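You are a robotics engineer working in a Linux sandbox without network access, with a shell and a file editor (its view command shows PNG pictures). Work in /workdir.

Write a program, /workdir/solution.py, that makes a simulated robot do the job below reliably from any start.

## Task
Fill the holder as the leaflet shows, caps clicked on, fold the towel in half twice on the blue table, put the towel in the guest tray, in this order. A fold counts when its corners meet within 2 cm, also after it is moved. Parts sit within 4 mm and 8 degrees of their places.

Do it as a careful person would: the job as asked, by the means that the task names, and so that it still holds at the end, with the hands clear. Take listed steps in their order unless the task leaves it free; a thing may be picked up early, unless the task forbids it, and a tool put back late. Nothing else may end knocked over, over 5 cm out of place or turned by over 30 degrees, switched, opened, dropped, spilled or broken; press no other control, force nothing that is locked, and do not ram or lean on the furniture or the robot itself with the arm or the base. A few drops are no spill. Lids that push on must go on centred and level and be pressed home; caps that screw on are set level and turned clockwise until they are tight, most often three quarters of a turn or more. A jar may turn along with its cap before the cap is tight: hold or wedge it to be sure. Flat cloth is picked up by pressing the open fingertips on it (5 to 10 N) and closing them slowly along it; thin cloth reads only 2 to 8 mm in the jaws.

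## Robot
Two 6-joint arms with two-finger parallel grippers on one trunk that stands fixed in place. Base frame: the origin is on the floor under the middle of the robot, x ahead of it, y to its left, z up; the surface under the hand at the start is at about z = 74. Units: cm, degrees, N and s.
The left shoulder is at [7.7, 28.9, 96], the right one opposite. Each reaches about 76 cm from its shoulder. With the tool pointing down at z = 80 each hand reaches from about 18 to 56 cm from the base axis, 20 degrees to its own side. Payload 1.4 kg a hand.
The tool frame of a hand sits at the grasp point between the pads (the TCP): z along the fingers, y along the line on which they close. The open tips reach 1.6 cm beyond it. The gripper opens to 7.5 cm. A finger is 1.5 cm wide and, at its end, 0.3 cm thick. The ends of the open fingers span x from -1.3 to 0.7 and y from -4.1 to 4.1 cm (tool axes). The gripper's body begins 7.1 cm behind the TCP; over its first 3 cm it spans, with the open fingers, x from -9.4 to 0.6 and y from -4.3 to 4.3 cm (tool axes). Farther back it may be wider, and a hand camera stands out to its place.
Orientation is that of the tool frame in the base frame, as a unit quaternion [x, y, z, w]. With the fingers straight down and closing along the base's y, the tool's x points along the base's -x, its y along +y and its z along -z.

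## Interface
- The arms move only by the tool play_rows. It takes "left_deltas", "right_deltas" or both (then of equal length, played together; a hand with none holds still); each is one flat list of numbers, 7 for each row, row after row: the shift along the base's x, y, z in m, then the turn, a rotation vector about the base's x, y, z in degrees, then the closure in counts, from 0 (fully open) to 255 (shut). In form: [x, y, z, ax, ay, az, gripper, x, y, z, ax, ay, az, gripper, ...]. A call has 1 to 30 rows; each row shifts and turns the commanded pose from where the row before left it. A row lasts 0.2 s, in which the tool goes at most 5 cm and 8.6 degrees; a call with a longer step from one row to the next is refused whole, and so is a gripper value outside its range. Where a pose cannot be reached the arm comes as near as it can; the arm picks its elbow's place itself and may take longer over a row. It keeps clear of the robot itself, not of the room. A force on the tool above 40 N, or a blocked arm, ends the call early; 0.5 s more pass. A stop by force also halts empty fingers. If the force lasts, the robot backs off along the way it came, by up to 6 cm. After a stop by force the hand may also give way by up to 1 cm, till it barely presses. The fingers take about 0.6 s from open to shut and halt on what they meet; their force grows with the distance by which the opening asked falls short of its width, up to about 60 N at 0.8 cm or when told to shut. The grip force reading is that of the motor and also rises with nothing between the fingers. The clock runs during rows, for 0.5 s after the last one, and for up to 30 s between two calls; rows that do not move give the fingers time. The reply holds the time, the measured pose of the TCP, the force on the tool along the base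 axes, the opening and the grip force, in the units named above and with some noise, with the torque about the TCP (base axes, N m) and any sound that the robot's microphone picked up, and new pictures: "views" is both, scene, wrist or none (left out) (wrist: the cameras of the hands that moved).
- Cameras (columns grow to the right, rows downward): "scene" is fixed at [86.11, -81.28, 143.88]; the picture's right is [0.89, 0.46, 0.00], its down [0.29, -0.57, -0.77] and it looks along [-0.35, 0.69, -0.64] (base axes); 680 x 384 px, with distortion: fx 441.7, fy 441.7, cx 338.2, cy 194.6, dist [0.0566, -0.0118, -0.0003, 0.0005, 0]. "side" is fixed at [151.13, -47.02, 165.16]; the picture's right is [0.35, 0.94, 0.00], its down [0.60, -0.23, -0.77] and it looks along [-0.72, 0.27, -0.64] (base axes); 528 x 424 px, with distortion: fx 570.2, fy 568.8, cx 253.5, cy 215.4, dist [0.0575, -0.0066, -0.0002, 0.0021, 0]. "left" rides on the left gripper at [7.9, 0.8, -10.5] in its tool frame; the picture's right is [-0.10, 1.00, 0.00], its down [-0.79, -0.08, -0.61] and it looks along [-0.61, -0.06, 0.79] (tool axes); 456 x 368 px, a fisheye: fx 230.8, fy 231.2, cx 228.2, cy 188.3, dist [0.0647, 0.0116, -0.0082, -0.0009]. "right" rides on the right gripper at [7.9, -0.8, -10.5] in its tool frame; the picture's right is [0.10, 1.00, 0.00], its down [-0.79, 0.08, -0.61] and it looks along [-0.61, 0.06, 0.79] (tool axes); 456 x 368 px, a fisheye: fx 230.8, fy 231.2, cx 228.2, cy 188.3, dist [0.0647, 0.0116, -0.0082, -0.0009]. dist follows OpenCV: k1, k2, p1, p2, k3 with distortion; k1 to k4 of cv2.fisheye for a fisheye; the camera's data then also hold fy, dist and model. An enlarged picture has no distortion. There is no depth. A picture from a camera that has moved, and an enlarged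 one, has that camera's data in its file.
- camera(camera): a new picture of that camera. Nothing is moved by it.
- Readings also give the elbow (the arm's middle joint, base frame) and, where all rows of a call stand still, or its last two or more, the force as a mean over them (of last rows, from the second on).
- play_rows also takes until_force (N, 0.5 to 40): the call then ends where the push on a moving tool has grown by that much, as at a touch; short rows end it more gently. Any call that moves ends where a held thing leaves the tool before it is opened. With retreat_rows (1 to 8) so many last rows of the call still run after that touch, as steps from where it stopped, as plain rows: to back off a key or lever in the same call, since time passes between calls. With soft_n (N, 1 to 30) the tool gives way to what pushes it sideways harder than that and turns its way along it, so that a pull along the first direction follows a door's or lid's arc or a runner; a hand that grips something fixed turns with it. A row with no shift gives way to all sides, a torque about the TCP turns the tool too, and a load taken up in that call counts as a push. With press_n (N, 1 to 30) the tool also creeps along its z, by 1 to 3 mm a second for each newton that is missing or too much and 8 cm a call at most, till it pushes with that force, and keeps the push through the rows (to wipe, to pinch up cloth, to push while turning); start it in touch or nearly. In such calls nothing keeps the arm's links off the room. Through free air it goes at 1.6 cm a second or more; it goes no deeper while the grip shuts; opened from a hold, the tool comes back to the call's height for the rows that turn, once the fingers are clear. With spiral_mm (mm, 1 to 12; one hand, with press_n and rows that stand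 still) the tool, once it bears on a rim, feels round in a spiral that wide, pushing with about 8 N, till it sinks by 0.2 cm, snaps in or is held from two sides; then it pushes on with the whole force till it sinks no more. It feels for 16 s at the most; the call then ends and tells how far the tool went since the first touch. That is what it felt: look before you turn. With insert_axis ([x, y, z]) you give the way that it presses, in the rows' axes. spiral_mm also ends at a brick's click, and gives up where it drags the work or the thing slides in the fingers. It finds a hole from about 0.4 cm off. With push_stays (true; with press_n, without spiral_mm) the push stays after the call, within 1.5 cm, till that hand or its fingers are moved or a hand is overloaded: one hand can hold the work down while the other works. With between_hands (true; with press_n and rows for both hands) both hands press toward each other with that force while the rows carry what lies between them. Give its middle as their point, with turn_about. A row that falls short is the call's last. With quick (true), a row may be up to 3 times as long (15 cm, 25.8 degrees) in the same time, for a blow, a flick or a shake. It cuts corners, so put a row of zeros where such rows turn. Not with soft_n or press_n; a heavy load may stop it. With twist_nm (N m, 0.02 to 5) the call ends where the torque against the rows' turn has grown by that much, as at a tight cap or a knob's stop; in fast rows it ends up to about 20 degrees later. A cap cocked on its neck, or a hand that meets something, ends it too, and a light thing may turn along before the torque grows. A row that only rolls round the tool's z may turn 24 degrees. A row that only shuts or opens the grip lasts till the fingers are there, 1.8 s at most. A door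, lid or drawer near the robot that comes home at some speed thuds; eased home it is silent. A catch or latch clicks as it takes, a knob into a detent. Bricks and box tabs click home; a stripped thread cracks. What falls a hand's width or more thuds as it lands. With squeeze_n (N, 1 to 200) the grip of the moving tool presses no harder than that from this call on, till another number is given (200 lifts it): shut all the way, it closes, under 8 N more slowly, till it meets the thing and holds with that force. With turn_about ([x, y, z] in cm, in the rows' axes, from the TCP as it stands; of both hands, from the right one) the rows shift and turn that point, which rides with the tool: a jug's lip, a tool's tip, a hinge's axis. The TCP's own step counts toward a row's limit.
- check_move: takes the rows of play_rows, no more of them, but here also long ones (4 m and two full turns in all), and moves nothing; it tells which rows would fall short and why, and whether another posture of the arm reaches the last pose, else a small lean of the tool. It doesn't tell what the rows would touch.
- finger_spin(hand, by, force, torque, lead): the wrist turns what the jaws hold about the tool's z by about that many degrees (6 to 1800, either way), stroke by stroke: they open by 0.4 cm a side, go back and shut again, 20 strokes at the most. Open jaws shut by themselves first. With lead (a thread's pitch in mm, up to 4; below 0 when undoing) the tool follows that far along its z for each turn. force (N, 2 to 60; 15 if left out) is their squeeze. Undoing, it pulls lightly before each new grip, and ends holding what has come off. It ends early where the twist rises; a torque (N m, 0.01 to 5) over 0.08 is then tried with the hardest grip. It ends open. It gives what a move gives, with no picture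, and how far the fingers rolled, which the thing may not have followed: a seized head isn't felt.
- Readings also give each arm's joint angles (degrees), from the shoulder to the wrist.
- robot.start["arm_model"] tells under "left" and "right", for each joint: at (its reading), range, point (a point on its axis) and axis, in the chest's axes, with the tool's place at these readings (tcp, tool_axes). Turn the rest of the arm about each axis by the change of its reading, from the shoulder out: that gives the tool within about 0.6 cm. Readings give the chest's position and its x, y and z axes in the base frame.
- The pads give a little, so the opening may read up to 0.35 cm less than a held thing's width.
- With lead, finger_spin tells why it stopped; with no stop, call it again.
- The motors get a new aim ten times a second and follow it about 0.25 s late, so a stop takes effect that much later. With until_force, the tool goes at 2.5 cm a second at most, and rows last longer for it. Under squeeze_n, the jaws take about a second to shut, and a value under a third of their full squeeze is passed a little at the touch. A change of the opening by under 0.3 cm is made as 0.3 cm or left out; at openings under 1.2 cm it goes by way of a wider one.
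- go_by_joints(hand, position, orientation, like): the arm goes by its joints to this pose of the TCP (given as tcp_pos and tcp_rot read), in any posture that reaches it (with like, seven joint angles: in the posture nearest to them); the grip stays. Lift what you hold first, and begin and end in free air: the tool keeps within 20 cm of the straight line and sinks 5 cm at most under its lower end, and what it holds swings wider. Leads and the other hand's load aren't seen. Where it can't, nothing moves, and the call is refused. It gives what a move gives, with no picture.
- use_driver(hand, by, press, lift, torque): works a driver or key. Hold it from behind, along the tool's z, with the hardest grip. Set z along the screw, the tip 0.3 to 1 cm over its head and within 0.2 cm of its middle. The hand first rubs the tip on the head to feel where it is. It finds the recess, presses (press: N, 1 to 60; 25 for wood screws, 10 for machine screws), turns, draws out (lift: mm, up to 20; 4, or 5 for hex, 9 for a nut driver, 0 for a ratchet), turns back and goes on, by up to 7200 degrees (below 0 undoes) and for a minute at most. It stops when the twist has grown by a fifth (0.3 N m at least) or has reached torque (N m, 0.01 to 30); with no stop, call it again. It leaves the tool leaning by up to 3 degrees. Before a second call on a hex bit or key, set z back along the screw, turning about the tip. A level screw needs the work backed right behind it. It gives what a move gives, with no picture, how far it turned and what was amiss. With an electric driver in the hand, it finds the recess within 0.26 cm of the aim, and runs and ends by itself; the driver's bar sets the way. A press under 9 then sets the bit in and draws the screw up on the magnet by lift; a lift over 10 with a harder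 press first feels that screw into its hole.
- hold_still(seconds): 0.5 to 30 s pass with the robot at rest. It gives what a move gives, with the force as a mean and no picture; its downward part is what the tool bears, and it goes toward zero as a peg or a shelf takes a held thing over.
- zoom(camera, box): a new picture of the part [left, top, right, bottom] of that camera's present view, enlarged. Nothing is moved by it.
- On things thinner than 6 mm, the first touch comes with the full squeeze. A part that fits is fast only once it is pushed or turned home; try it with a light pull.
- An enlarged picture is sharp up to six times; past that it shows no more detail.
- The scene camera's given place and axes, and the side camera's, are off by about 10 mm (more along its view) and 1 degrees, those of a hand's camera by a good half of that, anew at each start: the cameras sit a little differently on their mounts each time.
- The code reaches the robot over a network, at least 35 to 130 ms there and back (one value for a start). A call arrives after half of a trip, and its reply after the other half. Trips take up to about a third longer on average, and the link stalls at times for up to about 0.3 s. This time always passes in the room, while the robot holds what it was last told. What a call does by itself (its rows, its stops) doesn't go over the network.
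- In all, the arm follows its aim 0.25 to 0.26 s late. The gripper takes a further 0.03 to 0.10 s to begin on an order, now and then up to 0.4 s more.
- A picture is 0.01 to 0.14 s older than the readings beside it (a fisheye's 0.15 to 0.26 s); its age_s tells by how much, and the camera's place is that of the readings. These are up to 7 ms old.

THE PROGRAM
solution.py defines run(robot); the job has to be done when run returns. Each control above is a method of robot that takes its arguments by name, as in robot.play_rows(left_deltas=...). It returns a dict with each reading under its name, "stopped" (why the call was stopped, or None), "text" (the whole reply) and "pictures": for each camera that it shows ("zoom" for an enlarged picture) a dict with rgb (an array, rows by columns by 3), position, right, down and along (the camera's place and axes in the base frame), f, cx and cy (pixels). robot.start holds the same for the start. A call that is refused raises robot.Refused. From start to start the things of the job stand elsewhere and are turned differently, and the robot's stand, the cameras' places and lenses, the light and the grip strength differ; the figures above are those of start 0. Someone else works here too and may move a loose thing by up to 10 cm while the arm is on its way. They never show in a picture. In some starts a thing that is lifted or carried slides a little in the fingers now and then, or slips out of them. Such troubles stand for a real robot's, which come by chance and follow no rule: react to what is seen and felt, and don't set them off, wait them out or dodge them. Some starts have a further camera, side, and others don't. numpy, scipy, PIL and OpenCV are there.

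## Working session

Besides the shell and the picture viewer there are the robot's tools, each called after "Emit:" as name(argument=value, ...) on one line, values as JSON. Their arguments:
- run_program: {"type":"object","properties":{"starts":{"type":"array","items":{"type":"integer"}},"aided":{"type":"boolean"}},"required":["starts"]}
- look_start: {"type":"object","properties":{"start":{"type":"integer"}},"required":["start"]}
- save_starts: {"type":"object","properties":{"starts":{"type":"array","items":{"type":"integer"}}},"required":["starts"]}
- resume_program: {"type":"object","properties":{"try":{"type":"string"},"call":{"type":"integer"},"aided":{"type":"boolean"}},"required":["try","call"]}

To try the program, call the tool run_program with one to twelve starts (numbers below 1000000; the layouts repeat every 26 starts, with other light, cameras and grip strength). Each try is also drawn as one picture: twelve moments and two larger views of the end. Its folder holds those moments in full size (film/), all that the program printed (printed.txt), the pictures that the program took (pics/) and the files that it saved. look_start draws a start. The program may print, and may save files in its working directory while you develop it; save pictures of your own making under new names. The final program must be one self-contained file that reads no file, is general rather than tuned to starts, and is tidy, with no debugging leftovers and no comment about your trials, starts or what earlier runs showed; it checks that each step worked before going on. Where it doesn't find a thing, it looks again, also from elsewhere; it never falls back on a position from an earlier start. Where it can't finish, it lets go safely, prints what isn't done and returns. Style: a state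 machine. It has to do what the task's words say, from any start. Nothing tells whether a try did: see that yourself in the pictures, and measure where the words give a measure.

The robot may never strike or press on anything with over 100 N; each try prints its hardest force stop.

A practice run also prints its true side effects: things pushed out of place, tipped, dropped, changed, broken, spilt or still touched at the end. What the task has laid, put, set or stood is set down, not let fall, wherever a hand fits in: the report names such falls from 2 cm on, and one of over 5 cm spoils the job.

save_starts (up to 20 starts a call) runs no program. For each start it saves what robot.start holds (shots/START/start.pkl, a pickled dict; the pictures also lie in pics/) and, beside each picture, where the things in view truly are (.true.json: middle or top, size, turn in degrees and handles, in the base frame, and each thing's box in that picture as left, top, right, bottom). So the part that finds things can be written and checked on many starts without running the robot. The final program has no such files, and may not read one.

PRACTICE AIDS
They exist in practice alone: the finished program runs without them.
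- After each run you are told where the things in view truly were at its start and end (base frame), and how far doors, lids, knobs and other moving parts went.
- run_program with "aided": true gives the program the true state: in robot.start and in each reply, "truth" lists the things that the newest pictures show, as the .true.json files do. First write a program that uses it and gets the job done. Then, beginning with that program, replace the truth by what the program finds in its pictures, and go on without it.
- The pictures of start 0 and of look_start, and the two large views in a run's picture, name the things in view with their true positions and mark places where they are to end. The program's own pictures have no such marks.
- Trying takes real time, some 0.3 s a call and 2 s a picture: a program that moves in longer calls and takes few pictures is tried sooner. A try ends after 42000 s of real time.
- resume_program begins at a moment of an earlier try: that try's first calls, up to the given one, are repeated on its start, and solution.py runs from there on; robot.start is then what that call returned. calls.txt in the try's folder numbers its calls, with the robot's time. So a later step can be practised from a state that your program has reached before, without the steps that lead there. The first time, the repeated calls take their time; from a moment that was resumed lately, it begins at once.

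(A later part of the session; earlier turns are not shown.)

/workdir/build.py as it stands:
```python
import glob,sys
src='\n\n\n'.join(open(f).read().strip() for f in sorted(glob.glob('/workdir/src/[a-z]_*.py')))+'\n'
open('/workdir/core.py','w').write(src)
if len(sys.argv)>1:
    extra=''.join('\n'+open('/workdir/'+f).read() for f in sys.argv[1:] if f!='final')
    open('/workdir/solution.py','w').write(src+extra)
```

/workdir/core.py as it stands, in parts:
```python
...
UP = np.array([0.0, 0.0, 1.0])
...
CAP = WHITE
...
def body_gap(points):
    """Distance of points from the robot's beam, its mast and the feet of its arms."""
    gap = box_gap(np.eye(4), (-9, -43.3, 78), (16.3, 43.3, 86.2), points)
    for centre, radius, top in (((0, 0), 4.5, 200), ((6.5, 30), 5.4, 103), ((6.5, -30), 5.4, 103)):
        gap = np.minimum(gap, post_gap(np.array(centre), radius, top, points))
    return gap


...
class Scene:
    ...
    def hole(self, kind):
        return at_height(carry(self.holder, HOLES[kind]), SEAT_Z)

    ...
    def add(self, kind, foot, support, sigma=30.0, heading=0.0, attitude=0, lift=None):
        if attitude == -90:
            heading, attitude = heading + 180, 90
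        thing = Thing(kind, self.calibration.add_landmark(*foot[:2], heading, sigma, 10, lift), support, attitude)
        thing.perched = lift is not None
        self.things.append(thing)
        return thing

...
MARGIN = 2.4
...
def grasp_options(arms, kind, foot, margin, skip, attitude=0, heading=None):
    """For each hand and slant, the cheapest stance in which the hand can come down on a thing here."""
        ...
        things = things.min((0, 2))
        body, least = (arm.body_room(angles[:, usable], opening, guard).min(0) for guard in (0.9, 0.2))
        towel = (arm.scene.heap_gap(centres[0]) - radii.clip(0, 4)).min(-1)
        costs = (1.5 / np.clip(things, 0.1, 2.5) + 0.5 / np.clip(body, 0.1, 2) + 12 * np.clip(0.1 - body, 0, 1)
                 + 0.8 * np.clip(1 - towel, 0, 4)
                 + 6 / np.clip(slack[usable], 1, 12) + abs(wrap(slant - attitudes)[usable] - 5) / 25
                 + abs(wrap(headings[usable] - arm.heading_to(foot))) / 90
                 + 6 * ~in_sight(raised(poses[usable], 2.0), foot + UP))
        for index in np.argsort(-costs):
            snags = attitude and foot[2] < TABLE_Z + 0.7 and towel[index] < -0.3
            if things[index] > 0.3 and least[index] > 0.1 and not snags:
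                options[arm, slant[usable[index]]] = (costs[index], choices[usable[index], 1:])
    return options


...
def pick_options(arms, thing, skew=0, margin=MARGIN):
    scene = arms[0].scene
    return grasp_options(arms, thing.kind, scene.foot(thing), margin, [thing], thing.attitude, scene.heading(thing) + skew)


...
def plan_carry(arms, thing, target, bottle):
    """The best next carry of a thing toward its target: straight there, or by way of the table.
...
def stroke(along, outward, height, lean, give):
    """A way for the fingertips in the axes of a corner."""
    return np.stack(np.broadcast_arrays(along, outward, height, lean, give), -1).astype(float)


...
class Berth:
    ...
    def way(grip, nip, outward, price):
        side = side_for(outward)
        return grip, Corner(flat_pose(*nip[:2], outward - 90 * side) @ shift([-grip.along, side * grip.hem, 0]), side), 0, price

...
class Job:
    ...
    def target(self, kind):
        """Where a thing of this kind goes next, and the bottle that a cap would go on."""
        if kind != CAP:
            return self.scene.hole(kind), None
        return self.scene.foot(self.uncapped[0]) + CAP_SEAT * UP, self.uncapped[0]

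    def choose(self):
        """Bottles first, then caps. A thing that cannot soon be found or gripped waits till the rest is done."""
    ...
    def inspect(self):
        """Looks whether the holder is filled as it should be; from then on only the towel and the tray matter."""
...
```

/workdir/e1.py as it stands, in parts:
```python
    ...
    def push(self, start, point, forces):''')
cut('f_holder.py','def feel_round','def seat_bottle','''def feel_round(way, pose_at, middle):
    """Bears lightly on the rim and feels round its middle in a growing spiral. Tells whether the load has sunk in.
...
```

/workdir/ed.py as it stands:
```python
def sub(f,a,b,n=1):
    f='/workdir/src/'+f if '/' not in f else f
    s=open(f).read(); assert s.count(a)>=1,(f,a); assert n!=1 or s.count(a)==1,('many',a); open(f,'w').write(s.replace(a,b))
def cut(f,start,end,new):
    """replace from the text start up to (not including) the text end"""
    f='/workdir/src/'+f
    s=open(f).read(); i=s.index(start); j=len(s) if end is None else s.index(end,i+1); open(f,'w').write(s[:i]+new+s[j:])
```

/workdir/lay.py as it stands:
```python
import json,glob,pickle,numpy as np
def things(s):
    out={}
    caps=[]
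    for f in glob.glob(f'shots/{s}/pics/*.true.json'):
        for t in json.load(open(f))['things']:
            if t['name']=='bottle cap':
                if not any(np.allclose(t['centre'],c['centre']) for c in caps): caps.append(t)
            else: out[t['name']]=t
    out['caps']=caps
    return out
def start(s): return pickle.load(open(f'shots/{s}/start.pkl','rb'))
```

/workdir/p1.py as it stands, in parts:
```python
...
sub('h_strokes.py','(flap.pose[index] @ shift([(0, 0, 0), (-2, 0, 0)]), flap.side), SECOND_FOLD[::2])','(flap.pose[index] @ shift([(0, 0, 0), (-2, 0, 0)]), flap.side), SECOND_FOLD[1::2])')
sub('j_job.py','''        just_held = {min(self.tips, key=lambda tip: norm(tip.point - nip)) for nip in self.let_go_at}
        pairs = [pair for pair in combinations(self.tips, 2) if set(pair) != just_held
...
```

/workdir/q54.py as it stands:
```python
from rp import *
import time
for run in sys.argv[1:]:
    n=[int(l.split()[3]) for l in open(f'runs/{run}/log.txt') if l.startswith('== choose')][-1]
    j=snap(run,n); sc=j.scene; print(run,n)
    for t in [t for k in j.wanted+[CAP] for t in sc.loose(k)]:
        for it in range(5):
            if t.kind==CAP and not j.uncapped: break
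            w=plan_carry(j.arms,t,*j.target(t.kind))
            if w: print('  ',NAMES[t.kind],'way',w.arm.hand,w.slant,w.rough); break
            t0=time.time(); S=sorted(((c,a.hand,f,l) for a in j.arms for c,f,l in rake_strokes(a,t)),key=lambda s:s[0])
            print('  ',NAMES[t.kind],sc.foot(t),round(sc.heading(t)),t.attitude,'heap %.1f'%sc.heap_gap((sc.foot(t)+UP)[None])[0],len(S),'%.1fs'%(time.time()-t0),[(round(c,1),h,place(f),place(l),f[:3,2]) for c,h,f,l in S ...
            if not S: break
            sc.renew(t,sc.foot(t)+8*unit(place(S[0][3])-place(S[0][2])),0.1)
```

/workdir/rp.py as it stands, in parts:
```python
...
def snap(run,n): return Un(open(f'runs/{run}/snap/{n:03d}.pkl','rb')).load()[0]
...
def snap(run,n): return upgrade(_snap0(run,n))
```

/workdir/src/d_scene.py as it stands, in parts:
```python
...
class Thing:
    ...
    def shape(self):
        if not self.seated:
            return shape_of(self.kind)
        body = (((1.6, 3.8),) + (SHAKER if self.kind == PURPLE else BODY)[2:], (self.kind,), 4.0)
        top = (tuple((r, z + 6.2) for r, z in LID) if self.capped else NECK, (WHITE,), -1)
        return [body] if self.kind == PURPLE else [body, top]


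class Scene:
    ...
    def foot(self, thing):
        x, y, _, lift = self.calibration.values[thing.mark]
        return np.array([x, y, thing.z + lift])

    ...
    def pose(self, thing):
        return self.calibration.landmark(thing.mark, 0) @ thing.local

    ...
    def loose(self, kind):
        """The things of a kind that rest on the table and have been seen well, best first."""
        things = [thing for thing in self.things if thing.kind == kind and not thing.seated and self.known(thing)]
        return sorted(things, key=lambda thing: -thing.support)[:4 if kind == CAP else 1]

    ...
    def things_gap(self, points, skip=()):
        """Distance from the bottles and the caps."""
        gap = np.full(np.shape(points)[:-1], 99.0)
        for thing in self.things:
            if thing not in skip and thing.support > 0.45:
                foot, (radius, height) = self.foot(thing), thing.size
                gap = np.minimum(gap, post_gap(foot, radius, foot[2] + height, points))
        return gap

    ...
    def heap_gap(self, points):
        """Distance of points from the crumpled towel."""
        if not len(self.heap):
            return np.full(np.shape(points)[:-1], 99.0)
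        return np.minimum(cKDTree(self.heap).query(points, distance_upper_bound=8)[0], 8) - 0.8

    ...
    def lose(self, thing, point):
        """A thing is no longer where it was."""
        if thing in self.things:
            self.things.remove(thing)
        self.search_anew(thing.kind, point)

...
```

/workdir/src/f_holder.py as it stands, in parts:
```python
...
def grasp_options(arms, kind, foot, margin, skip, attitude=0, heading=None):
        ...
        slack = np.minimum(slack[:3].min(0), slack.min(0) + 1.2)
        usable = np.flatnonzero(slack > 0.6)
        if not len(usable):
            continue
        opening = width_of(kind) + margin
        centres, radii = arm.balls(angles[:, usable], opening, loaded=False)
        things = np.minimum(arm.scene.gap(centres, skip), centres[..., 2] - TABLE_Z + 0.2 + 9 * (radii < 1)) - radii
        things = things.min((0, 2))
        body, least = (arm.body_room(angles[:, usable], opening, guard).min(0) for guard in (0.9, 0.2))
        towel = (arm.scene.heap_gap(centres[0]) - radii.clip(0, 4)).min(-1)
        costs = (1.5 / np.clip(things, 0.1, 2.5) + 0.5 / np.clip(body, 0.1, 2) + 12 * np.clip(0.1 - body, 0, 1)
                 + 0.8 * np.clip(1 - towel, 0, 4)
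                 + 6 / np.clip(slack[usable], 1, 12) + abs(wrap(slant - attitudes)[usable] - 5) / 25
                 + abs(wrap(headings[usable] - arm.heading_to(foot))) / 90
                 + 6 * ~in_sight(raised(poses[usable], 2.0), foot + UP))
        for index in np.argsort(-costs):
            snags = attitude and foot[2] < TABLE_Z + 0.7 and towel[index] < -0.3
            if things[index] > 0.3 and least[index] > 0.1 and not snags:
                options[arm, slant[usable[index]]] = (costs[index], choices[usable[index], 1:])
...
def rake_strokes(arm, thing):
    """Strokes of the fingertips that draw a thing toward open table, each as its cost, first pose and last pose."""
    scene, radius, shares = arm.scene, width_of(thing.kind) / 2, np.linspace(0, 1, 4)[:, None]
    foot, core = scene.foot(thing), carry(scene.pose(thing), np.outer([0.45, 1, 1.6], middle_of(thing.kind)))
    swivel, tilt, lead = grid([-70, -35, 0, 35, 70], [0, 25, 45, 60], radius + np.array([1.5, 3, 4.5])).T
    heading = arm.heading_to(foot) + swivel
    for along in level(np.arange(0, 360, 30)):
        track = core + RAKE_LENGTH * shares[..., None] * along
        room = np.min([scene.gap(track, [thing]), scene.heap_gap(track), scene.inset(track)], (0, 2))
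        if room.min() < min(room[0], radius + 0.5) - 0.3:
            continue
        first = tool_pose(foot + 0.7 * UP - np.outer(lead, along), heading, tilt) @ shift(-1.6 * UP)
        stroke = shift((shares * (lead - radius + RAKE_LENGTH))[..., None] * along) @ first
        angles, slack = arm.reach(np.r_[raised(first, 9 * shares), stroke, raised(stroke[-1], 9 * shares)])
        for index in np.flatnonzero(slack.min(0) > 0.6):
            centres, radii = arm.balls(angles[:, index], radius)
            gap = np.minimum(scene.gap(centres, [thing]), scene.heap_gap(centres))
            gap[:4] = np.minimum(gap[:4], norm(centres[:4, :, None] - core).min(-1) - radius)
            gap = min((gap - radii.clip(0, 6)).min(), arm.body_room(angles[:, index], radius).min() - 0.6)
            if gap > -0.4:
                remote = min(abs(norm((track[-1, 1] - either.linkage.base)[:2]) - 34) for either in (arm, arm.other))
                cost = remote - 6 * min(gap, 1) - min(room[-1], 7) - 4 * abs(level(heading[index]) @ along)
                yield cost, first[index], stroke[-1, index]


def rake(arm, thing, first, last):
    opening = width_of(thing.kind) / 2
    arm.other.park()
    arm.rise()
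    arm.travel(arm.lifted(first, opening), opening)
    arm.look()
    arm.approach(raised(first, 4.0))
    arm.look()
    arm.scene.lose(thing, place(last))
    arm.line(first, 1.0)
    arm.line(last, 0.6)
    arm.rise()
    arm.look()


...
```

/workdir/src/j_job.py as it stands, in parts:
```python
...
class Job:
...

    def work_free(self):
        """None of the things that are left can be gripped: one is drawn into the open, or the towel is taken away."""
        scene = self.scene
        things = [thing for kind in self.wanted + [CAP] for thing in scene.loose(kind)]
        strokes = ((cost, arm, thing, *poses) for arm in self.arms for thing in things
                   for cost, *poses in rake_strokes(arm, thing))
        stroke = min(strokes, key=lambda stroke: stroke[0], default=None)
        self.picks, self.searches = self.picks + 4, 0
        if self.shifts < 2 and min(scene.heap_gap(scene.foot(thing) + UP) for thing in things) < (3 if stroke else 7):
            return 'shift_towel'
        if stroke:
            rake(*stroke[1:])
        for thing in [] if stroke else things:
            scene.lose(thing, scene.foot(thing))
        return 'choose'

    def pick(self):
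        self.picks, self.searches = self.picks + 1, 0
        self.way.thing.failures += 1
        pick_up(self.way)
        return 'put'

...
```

```bash
cd /workdir; grep -E "way |TROUBLE|== work_free|== shift|== give|things" runs/144_start402/log.txt | sed 's/([0-35], [^)]*),\? \?//g' | cut -c1-120 | uniq -c | tail -50;  grep -E "way |TROUBLE|== work_free|== shift|== give|things" runs/145_start410/log.txt | sed 's/([0-4], [^)]*),\? \?//g' | cut -c1-120 | uniq -c | tail -22
```

```text
      1    way cap right slant 20.0 [51.64  0.  ] [13.59  0.  ] cost 4.4 final True at [39.23 11.99 74.  ] to [ 57.64 -17.52  81
      1    way cap right slant 30.0 [39.31  0.  ] [0. 0.] cost 5.5 final True at [51.53  7.27 74.  ] to [ 57.73 -12.06  81.  ]
      1    way cap right slant 38.0 [50.1  0. ] [24.75  0.  ] cost 5.8 final True at [44.63 16.2  74.  ] to [57.53 -6.24 81.  ]
      1    way cap left slant 38.0 [-10.11   0.  ] [-30.4   0. ] cost 5.9 final True at [45.93 22.88 74.  ] to [57.88 -0.44 81. 
      1 == work_free call 414 real 526
      1 == shift_towel call 414 real 527
      1 == work_free call 438 real 632
      1    things [(4, [56.2, -24.1], 1.1), (4, [41.0, -18.2], 1.7)]
      1    things [(4, [56.2, -24.1], 1.1), (4, [41.1, -18.2], 2.5)]
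      1    things [(4, [56.2, -24.1], 1.1), (4, [41.1, -18.2], 3.3)]
      1 == work_free call 455 real 659
      1    things [(4, [56.2, -24.1], 1.1), (4, [33.9, -11.9], 1.7)]
      1 == work_free call 465 real 679
      1    things [(4, [56.2, -24.1], 1.1), (4, [38.2, -19.1], 1.6)]
      1 == work_free call 478 real 706
      1    things [(4, [56.2, -24.1], 1.1), (4, [32.7, -10.0], 1.4)]
      1 == work_free call 492 real 736
      1    things [(4, [56.2, -24.1], 1.1), (4, [37.1, -17.5], 1.6)]
      1    things [(4, [56.2, -24.1], 1.1), (4, [37.1, -17.4], 2.4)]
      1 == work_free call 507 real 767
      1    things [(4, [56.2, -24.1], 1.1), (4, [31.8, -8.8], 1.3)]
      1    things [(4, [56.2, -24.1], 1.1), (4, [31.7, -8.7], 2.1)]
      1    things [(4, [56.2, -24.1], 1.1), (4, [31.7, -8.8], 2.9)]
      1    things [(4, [56.2, -24.1], 1.1), (4, [31.8, -8.8], 3.7)]
      1 == work_free call 527 real 806
      1    things [(4, [56.2, -24.1], 1.1), (4, [36.0, -16.1], 1.5)]
      1 == work_free call 540 real 833
      1    things [(4, [56.2, -24.1], 1.1), (4, [40.8, -23.3], 1.4)]
      1 == work_free call 554 real 864
      1    things [(4, [56.2, -24.1], 1.1), (4, [36.2, -15.1], 1.7)]
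      1 == work_free call 564 real 886
      1    things [(4, [56.2, -24.1], 1.1), (4, [40.5, -22.3], 1.5)]
      1 == work_free call 578 real 914
      1 == give_up call 586 real 933
      1 == work_free call 247 real 314
      1    things [(5, [44.1, -35.2], 2.4)]
      1    way cap right slant 142.0 [329.8  90. ] [12.99 90.  ] cost 50.6 final False at [ 44.11 -35.23  74.  ] to [ 45. -21.  
      1    things [(5, [45.3, -21.0], 1.5)]
      1    things [(5, [45.3, -21.0], 2.3)]
      1    things [(5, [45.3, -21.1], 3.1)]
      1    way cap right slant 65.0 [-80.28  90.  ] [0. 0.] cost 12.4 final True at [ 45.33 -21.06  74.  ] to [58.36  3.25 81.  
     13    things []
      1 == shift_towel call 323 real 451
     38    things []
      1 == give_up call 418 real 644
```

```bash
cd /workdir; python - <<'E'
import sys; sys.path.insert(0,'/workdir')
from ed import *
sub('d_scene.py','''        """Distance from the bottles and the caps."""
        gap = np.full(np.shape(points)[:-1], 99.0)
        for thing in self.things:
            if thing not in skip and thing.support > 0.45:
''','''        """Distance from the bottles and the caps. Of all that is taken for the same bottle, the surest counts."""
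        gap = np.full(np.shape(points)[:-1], 99.0)
        for thing in self.things:
            rivals = [other.support for other in self.things if other.kind == thing.kind != CAP]
            if thing not in skip and (thing.seated or thing.support >= max([0.45] + rivals)):
''')
cut('j_job.py','    def work_free(self):','    def pick(self):','''    def work_free(self):
        """None of the things that are left can be gripped: one is drawn into the open, or the towel is taken away."""
        scene = self.scene
        thing = self.chance.choice([thing for kind in self.wanted + [CAP] for thing in scene.loose(kind)])
        strokes = [stroke for arm in self.arms for stroke in rake_strokes(arm, thing)]
        self.picks, self.searches = self.picks + 3, 0
        if self.shifts < 2 and scene.heap_gap(scene.foot(thing) + UP) < (3 if strokes else 7):
            return 'shift_towel'
        if strokes:
            rake(thing, *min(strokes, key=lambda stroke: stroke[0])[1:])
        else:
            scene.lose(thing, scene.foot(thing))
        return 'choose'

''')
sub('f_holder.py',"each as its cost, first pose and last pose.","each as cost, arm, first and last pose.")
sub('f_holder.py',"yield cost, first[index]","yield cost, arm, first[index]")
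sub('f_holder.py',"def rake(arm, thing, first, last):","def rake(thing, arm, first, last):")
E
python build.py; python lint.py; python q54.py 144_start402; cat mjall; cp mj_new.txt mj_old.txt; head -5 mj_old.txt | cut -c1-250
```

```text
unused []
long [] 47
144_start402 586
#!/bin/bash
cd /workdir; python build.py; (python mj.py 0 2 4 6 8 10 12 14 16 18 20 22 24 > /tmp/a.txt & python mj.py 1 3 5 7 9 11 13 15 17 19 21 23 25 > /tmp/b.txt; wait); sort -n /tmp/a.txt /tmp/b.txt
0 spread un [ -6.  -31.5] 0 24 [2.3, 1.3] True fold [40. -7.] un [ -9.  -25.5] -8 1 [(1.2, -1), (1.3, -1)] flip [inf, 1.4] r 7.3 35.0 berth [-0.5 -1. ] 0 room 56.8 leans [71, 73, 75, 65, 55, 43, 35, 22, 32] 19s
1 spread un [-30.  -31.5] 0 24 [1.2, 1.1] True fold [34.  7.] un [ -9.  -25.5] 0 1 [(1.1, -1), (1.1, 1)] flip [1.2, inf] l 14.8 50.0 berth [-1.7 -1. ] 0 room 34.5 leans [83, 73, 75, 65, 67, 55, 35, 12, 22] r 2.3 12.5 berth [0.7 0. ] 0 room 35.9 leans
2 spread un [ -9.  -31.5] 0 24 [1.1, 1.4] True fold [32. 27.] un [ -9. -27.] 0 1 [(1.1, 1), (1.4, 1)] flip [1.1, inf] l 3.0 12.5 berth [0.7 0. ] 0 room 38.6 leans [59, 61, 63, 53, 43, 43, 35, 22, 32] r 5.8 35.0 berth [-0.7 -1.2] 180 room 12.9 leans [
3 spread un [-30.  -31.5] 0 24 [1.2, 1.1] True fold [37.  5.] un [-12. -27.] 0 1 [(1.1, -1), (1.1, 1)] flip [1.5, inf] r 2.9 5.0 berth [0.7 0. ] 0 room 38.2 leans [35, 37, 39, 41, 43, 43, 35, 22, 32] 17s
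4 spread un [-18. -24.] -16 16 [2.1, 2.1] True fold [25. 32.] un [-12. -24.] -16 1 [(1.4, 1), (2.1, 1)] flip [1.2, inf] l 4.5 35.0 berth [0.7 0. ] 0 room 53.2 leans [59, 73, 63, 53, 43, 43, 35, 22, 32] r 14.8 27.5 berth [-0.5 -2. ] 0 room 50.9 leans 
```

```bash
cd /workdir; cat > q56.py <<'E'
from rp import *
seen={}
for d in sorted(glob.glob('runs/*_start*'),reverse=True):
    lay_=int(d.split('start')[1])%26
    if lay_ in seen or lay_%2!=int(sys.argv[1]) or not os.path.exists(d+'/log.txt'): continue
    P=[int(l.split()[3]) for l in open(d+'/log.txt') if l.startswith('== pick')]
    try: j=snap(d[5:],P[0])
    except Exception: continue
    sc=j.scene
    if any(t.seated for t in sc.things): continue
    j.shifts=0; seq=[]
    for k in range(20):
        s=j.choose()
        if s!='pick': seq.append(s); break
        w=j.way; t=w.thing; seq.append('%d%s%g%s'%(t.kind,w.arm.hand[0],w.slant,'' if w.final else '*')+('(%.0f)'%w.cost)*int(w.cost>9)); bottle=j.target(t.kind)[1]; sc.things.remove(t)
        if not w.final: sc.add(t.kind,w.target,3,0.1)
        elif t.kind==CAP: bottle.capped=True
        else: sc.add(t.kind,sc.hole(t.kind),2,0.15).seated=True
    seen[lay_]=1; print(lay_,d[5:8],' '.join(seq),flush=True)
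E
(python q56.py 0 > /tmp/a.txt 2>&1 & python q56.py 1 > /tmp/b.txt 2>&1; wait); sort -n /tmp/a.txt /tmp/b.txt
```

```text
0 114 4r60 3r54.5 2l50 1l30 0l-12 5r50 5l45 5l30 5l-12 inspect
2 093 4l30 3l30 2l30 1l30 0l30 5l30 5l20 5l20 5l38 inspect
3 064 4r38 3l60 2l52.5 1l60 0l45 5r30 5l50 5l45 5l38 inspect
4 114 4l20 3l10 2l10 1l0 0l0 5l10 5l10 5l10 work_free
7 114 4l52.5 3l38 2l30 1l20 0l10 5l38 5l30 5l20 5l-12 inspect
8 114 4l50 3l50 2l50 1r30 0l54.5 5r30 5l45 5l50 5l54.5(13) inspect
9 080 4l60 3l50 2l45 1l45 0l38 5l50 5l45 5l38 5l38 inspect
10 141 4r30 3r30 2l38 1l30 0l30 5r30 5l38 5l30 5l30 inspect
11 142 4l50 3l38 2l30 1l20 0l10 5l38 5l30 5l-12 5l-22 inspect
12 142 4l38*(11) 4r20 3r45 2r30 1l50 0l45 5r20 5r30 5r38 5l38 inspect
13 142 4l54.5(9) 3r30 2l45 1l50 0l38 5r30 5l38 5l38 5l30 inspect
14 141 4l65(11) 3l52.5 2l50 1l30 0l20 5l50 5l38 5l30 5l20 inspect
15 142 4l50 3l38 2l20 1l10 0l10 5l30 5l20 5l10 5l0 inspect
16 114 4l10*(13) 4r60(10) 3l54.5 2l50 1l50 0l20 5l52.5 5l45 5l30 5l30 inspect
17 079 4l50 3l38 2l20 1l10 0l10 5l38 5l20 5l10 5l0 inspect
18 141 4r20 3l20 2l10 0l10 5l20 5l10 5l0 work_free
19 142 4r10 3r20 2r30 1l30 0l30 5r20 5l38 5l30 5l20 inspect
20 142 4l60 3l50 2l45 1l38 0l38 5r30 5r38 5l38 5l30 inspect
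21 142 4l52.5 3l45 2l38 1l30 0l38 5r30 5l38 5l30 5l20 inspect
22 142 4r30 3l30 2r20 1l20 0l10 5r-12 5l-12 5l-12 5l-12 inspect
23 139 3l38 4l-40*(14) 4r38 2l30 1l30 0l20 5l30 5l30 5l30 5l20 inspect
24 114 4r30 3r10 2l20 1l20 0l10 5l30 5l20 5l0 search
```

```bash
cd /workdir; ls -d runs/114_* runs/141_*| tr '\n' ' '; echo; for r in $(ls -d runs/114_* runs/141_*); do s=${r##*start}; if [ $((s%26)) = 4 -o $((s%26)) = 18 ]; then echo $r; grep -E "way cap|things" $r/log.txt | cut -c1-250 | head -8; fi; done
```

```text
runs/114_start271 runs/114_start272 runs/114_start274 runs/114_start276 runs/114_start278 runs/114_start279 runs/114_start282 runs/114_start284 runs/114_start286 runs/114_start290 runs/114_start293 runs/114_start294 runs/141_start400 runs/141_start401 runs/141_start402 runs/141_start403 runs/141_start404 runs/141_start405 runs/141_start408 runs/141_start409 
runs/114_start278
   things [(0, [40.2, 35.2], 9.3), (1, [18.4, 33.0], 1.2), (3, [33.0, 43.2], 7.6), (4, [23.7, 18.1], 8.7), (5, [44.1, 26.8], 11.8), (2, [32.6, 33.1], 7.6), (5, [54.8, 48.1], 5.6), (5, [29.5, 19.8], 9.6), (5, [36.0, 27.2], 8.5)]
   things [(0, [40.2, 35.2], 9.3), (1, [18.4, 33.0], 2.0), (3, [33.0, 43.3], 8.4), (4, [23.8, 18.1], 9.5), (5, [44.1, 26.9], 12.6), (2, [32.6, 33.1], 8.4), (5, [54.9, 48.2], 5.6), (5, [29.5, 19.9], 10.4), (5, [36.0, 27.2], 9.3)]
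   way cap left slant 20.0 [-5.42  0.  ] [-34.65   0.  ] cost 7.0 final True at [36.04 27.15 74.  ] to [47.6   1.25 81.  ]
   way cap left slant 10.0 [-38.36   0.  ] [-28.72   0.  ] cost 6.5 final True at [29.48 19.86 74.  ] to [47.58  7.22 81.  ]
   way cap left slant 10.0 [-4.8  0. ] [-22.58   0.  ] cost 6.8 final True at [44.07 26.8  74.  ] to [47.75 12.64 81.  ]
   way cap left slant 20.0 [20.26  0.  ] [-15.75   0.  ] cost 7.2 final True at [54.92 48.06 74.  ] to [47.82 18.2  81.  ]
runs/114_start290
   things [(0, [35.0, 53.6], 8.7), (1, [24.8, 28.1], 2.9), (2, [25.4, 62.2], 5.9), (3, [18.5, 60.8], 7.0), (4, [37.2, 67.5], 5.4), (5, [25.3, 37.2], 6.1), (5, [24.2, 47.4], 7.0), (5, [32.4, 48.5], 7.2), (5, [6.1, 45.7], 1.4)]
   way cap left slant 10.0 [-1.3  0. ] [-23.04   0.  ] cost 7.1 final True at [24.23 47.41 74.  ] to [54.09 35.87 81.  ]
   way cap left slant 10.0 [49.97  0.  ] [12.77  0.  ] cost 6.9 final True at [32.49 48.53 74.  ] to [49.84 39.93 81.  ]
   way cap left slant 0.0 [65.52  0.  ] [34.04  0.  ] cost 7.1 final True at [25.33 37.23 74.  ] to [45.88 43.76 81.  ]
   way cap left slant -32.0 [90.  0.] [116.14   0.  ] cost 20.8 final True at [ 6.15 45.71 74.  ] to [41.9  47.62 81.  ]
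runs/141_start408
   things [(0, [40.1, 35.7], 10.9), (1, [18.3, 33.6], 6.0), (2, [32.6, 33.6], 8.2), (3, [32.9, 43.8], 8.5), (4, [23.7, 18.7], 7.8), (5, [54.8, 48.6], 7.8), (5, [29.4, 20.5], 11.0), (5, [44.0, 27.5], 10.9), (5, [36.0, 27.8], 9.3)]
   things [(0, [40.1, 35.8], 18.9), (1, [18.3, 33.6], 6.0), (2, [32.6, 33.7], 13.0), (5, [54.8, 48.7], 16.6), (5, [29.4, 20.5], 14.2), (5, [44.0, 27.5], 19.7), (5, [36.0, 27.8], 18.1), (4, [47.5, -3.5], 2.8), (3, [37.4, 40.5], 0.6)]
   things [(0, [40.1, 35.8], 19.7), (1, [18.3, 33.6], 6.0), (2, [32.6, 33.7], 13.0), (5, [54.8, 48.6], 17.4), (5, [29.4, 20.5], 14.2), (5, [44.0, 27.5], 20.5), (5, [36.0, 27.8], 18.9), (4, [47.5, -3.5], 2.8), (3, [37.3, 40.5], 1.4)]
   way cap left slant 20.0 [-4.31  0.  ] [-33.84   0.  ] cost 7.0 final True at [35.98 27.74 74.  ] to [47.64  2.08 81.  ]
   way cap left slant 10.0 [-3.84  0.  ] [-27.94   0.  ] cost 6.6 final True at [44.01 27.45 74.  ] to [47.62  7.92 81.  ]
   way cap left slant 10.0 [-37.1   0. ] [-21.88   0.  ] cost 6.8 final True at [29.49 20.46 74.  ] to [47.52 13.33 81.  ]
   way cap left slant 20.0 [20.93  0.  ] [-14.77   0.  ] cost 7.1 final True at [54.77 48.66 74.  ] to [47.67 19.01 81.  ]
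```

```bash
cd /workdir; grep -h -A1 -E "way hair" runs/114_start278/log.txt runs/141_start408/log.txt | cut -c1-140; grep -A1 "6.15 45.71" runs/114_start290/log.txt | tail -1; cat > q57.py <<'E'
from rp import *
for run,key in (('114_start278','way hair'),('141_start408','way hair'),('114_start290','6.15 45.71')):
    Ls=open(f'runs/{run}/log.txt').read().split('\n'); i=next(i for i,l in enumerate(Ls) if key in l); n=int(Ls[i+1].split()[3])
    j=snap(run,n); t=j.way.thing
    print(run,n,[(a.hand[0],s,round(v[0],1),v[1].round()) for (a,s),v in pick_options(j.arms,t).items()],[(a.hand[0],s) for a,s in grasp_options(j.arms,t.kind,j.target(t.kind)[0],1.0,[t,j.target(t.kind)[1]]) if s<0])
    w=plan_carry(j.arms,t,*j.target(t.kind)); print(w and (w.slant,w.final,w.cost))
E
python q57.py
```

```text
   way hair oil left slant -32.0 [0. 0.] [90.  0.] cost 21.1 final True at [18.45 32.97 74.  ] to [47.61 12.7  74.8 ]
== pick call 113 real 175
--
   way hair oil left slant -32.0 [0. 0.] [90.  0.] cost 21.8 final True at [18.31 33.48 74.  ] to [47.57 13.34 74.8 ]
== pick call 158 real 283
== pick call 195 real 337
114_start278 113 [('l', -12.0, 18.3, array([-2.,  0.])), ('l', -22.0, 16.0, array([0., 0.])), ('l', -46.0, 12.6, array([0., 0.])), ('l', -40.0, 11.8, array([0., 0.])), ('l', -32.0, 10.7, array([0., 0.]))] [('l', -32.0), ('l', -22.0), ('l', -12.0)]
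(-32.0, True, 18.237967998422825)
141_start408 158 [('l', -12.0, 20.3, array([0., 0.])), ('l', -22.0, 17.3, array([1., 0.])), ('l', -46.0, 13.9, array([0., 0.])), ('l', -40.0, 12.9, array([0., 0.])), ('l', -32.0, 11.9, array([0., 0.]))] [('l', -32.0), ('l', -22.0), ('l', -12.0)]
(-32.0, True, 18.92643776186122)
114_start290 195 [('l', -12.0, 20.8, array([89.,  0.])), ('l', -22.0, 19.5, array([90.,  0.])), ('l', -40.0, 16.8, array([90.,  0.])), ('l', -32.0, 14.3, array([90.,  0.]))] [('l', -40.0), ('l', -12.0), ('l', -22.0), ('l', -46.0), ('l', -32.0)]
(-32.0, True, 18.119827412999268)
```

```bash
cd /workdir; cat > q58.py <<'E'
from rp import *
import inspect
src=inspect.getsource(grasp_options).replace("        for index in np.argsort(-costs):","        k=np.argmax(np.minimum(things-.3,least-.1)); LOG.append((arm.hand[0],choices[usable[k]][:2].round().tolist(),round(things[k],2),round(least[k],2),round(body[k],2)))\n        for index in np.argsort(-costs):")
core.LOG=[]; exec(src,core.__dict__)
for d in sorted(glob.glob('runs/*_start*'),reverse=True):
    lay_=int(d.split('start')[1])%26
    if lay_ not in (4,18) or not os.path.exists(d+'/log.txt'): continue
    P=[int(l.split()[3]) for l in open(d+'/log.txt') if l.startswith('== pick')]
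    out=[]
    for n in P[::2]:
        try: j=snap(d[5:],n)
        except Exception: continue
        sc=j.scene; T=[t for t in sc.things if not t.seated and body_gap(sc.foot(t)+8*UP)<3.2]
        for t in T:
            core.LOG.clear(); o=core.grasp_options(j.arms[:1],t.kind,sc.foot(t),MARGIN,[t]); out.append((n,sc.foot(t)[:2].round(1).tolist(),len(o),core.LOG[0][1:] if core.LOG else None))
    if out: print(d[5:],lay_,*out,sep=' ')
E
python q58.py | cut -c1-420
```

```text
141_start408 18 (31, [18.3, 33.6], 0, ([-22.0, 1.0], 0.78, -0.05, -0.75)) (70, [18.3, 33.6], 0, ([-22.0, 1.0], 0.78, 0.01, -0.69)) (138, [18.3, 33.5], 4, ([-22.0, 1.0], 5.61, 0.44, -0.26))
114_start290 4 (22, [6.1, 45.7], 0, ([-22.0, 90.0], 3.44, -0.07, -0.77)) (62, [6.0, 45.5], 3, ([-22.0, 90.0], 3.44, 0.16, -0.54)) (108, [6.1, 45.6], 3, ([-40.0, 90.0], 0.47, 0.24, -0.46)) (150, [6.1, 45.7], 4, ([-22.0, 90.0], 3.44, 0.27, -0.43)) (195, [6.2, 45.7], 4, ([-22.0, 90.0], 3.44, 0.28, -0.42))
114_start278 18 (33, [18.4, 33.0], 2, ([-22.0, 0.0], 0.72, 0.32, -0.38)) (73, [18.3, 33.0], 2, ([-22.0, -1.0], 0.71, 0.55, -0.15)) (113, [18.5, 33.0], 5, ([-22.0, 0.0], 5.61, 0.58, -0.12))
093_start264 4 (23, [5.9, 45.4], 4, ([-32.0, 91.0], 1.82, 0.47, -0.23)) (63, [5.7, 45.4], 4, ([-32.0, 91.0], 1.82, 0.46, -0.24)) (107, [5.8, 45.4], 4, ([-32.0, 91.0], 1.82, 0.44, -0.26)) (152, [5.8, 45.4], 4, ([-22.0, 91.0], 3.44, 0.45, -0.25)) (196, [5.8, 45.4], 4, ([-22.0, 91.0], 3.44, 0.44, -0.26))
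093_start252 18 (31, [18.1, 33.3], 1, ([-22.0, 0.0], 0.7, 0.21, -0.49)) (76, [18.1, 33.3], 1, ([-22.0, 0.0], 0.69, 0.22, -0.48)) (116, [18.2, 33.4], 5, ([-22.0, 0.0], 5.61, 0.52, -0.18))
080_start238 4 (22, [6.0, 45.2], 1, ([-22.0, 90.0], 3.44, 0.12, -0.58)) (62, [5.7, 45.2], 3, ([-40.0, 91.0], 0.47, 0.26, -0.44)) (104, [5.9, 45.3], 4, ([-32.0, 90.0], 1.82, 0.31, -0.39)) (151, [5.9, 45.3], 4, ([-32.0, 90.0], 1.82, 0.38, -0.32)) (195, [5.9, 45.3], 4, ([-22.0, 90.0], 3.44, 0.33, -0.37))
079_start212 4 (22, [6.0, 45.5], 4, ([-22.0, 90.0], 3.44, 0.23, -0.47)) (62, [5.9, 45.4], 4, ([-22.0, 90.0], 3.44, 0.35, -0.35)) (111, [6.0, 45.6], 4, ([-22.0, 90.0], 3.44, 0.45, -0.25)) (154, [6.0, 45.5], 4, ([-22.0, 90.0], 3.44, 0.44, -0.26)) (202, [6.0, 45.5], 4, ([-22.0, 90.0], 3.44, 0.36, -0.34))
064_start186 4 (22, [6.0, 45.2], 0, ([-22.0, 90.0], 3.44, -0.0, -0.7)) (62, [5.9, 45.1], 4, ([-32.0, 90.0], 1.82, 0.28, -0.42)) (102, [5.9, 45.1], 4, ([-32.0, 90.0], 1.82, 0.28, -0.42)) (145, [6.0, 45.1], 4, ([-32.0, 90.0], 1.82, 0.34, -0.36)) (190, [6.0, 45.1], 4, ([-32.0, 90.0], 1.82, 0.36, -0.34))
```

```bash
cd /workdir; python - <<'E'
import sys; sys.path.insert(0,'/workdir')
from ed import *
sub('f_holder.py',"for guard in (0.9, 0.2))","for guard in (0.9, -0.3))")
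sub('f_holder.py',"12 * np.clip(0.1 - body, 0, 1)","12 * np.clip(0.1 - body, 0, 2)")
E
python build.py; python q58.py | cut -c1-300 | head -3; python q57.py | cut -c1-100; python build.py final; python lint.py; rm -rf src_146; cp -r src src_146; cp solution.py solution_146.py; tail -5 solution.py; grep -n "open(\|imwrite\|truth" solution.py
```

```text
141_start408 18 (31, [18.3, 33.6], 2, ([-22.0, 1.0], 0.78, 0.45, -0.75)) (70, [18.3, 33.6], 3, ([-22.0, 1.0], 0.78, 0.51, -0.69)) (138, [18.3, 33.5], 6, ([-22.0, 1.0], 5.61, 0.94, -0.26))
114_start290 4 (22, [6.1, 45.7], 4, ([-22.0, 90.0], 3.44, 0.43, -0.77)) (62, [6.0, 45.5], 4, ([-22.0, 90.0], 3.44, 0.66, -0.54)) (108, [6.1, 45.6], 4, ([-22.0, 90.0], 3.44, 0.74, -0.46)) (150, [6.1, 45.7], 4, ([-22.0, 90.0], 3.44, 0.77, -0.43)) (195, [6.2, 45.7], 4, ([-22.0, 90.0], 3.44, 0.78, -0.42
114_start278 18 (33, [18.4, 33.0], 3, ([-22.0, -2.0], 0.75, 0.82, -0.38)) (73, [18.3, 33.0], 3, ([-22.0, -1.0], 0.71, 1.05, -0.15)) (113, [18.5, 33.0], 6, ([-22.0, 0.0], 5.61, 1.08, -0.12))
114_start278 113 [('l', -22.0, 16.0, array([0., 0.])), ('l', -12.0, 18.3, array([-2.,  0.])), ('l', 
(-32.0, True, 18.237967998422825)
141_start408 158 [('l', -22.0, 17.3, array([1., 0.])), ('l', -12.0, 20.3, array([0., 0.])), ('l', -4
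(-32.0, True, 18.92643776186122)
114_start290 195 [('l', -22.0, 19.5, array([90.,  0.])), ('l', -12.0, 20.8, array([89.,  0.])), ('l'
(-32.0, True, 18.119827412999268)
unused []
long [] 47
                state = 'recover' if self.troubles < MOST_TROUBLES else 'give_up'


def run(robot):
    Job(robot).work('survey')
```

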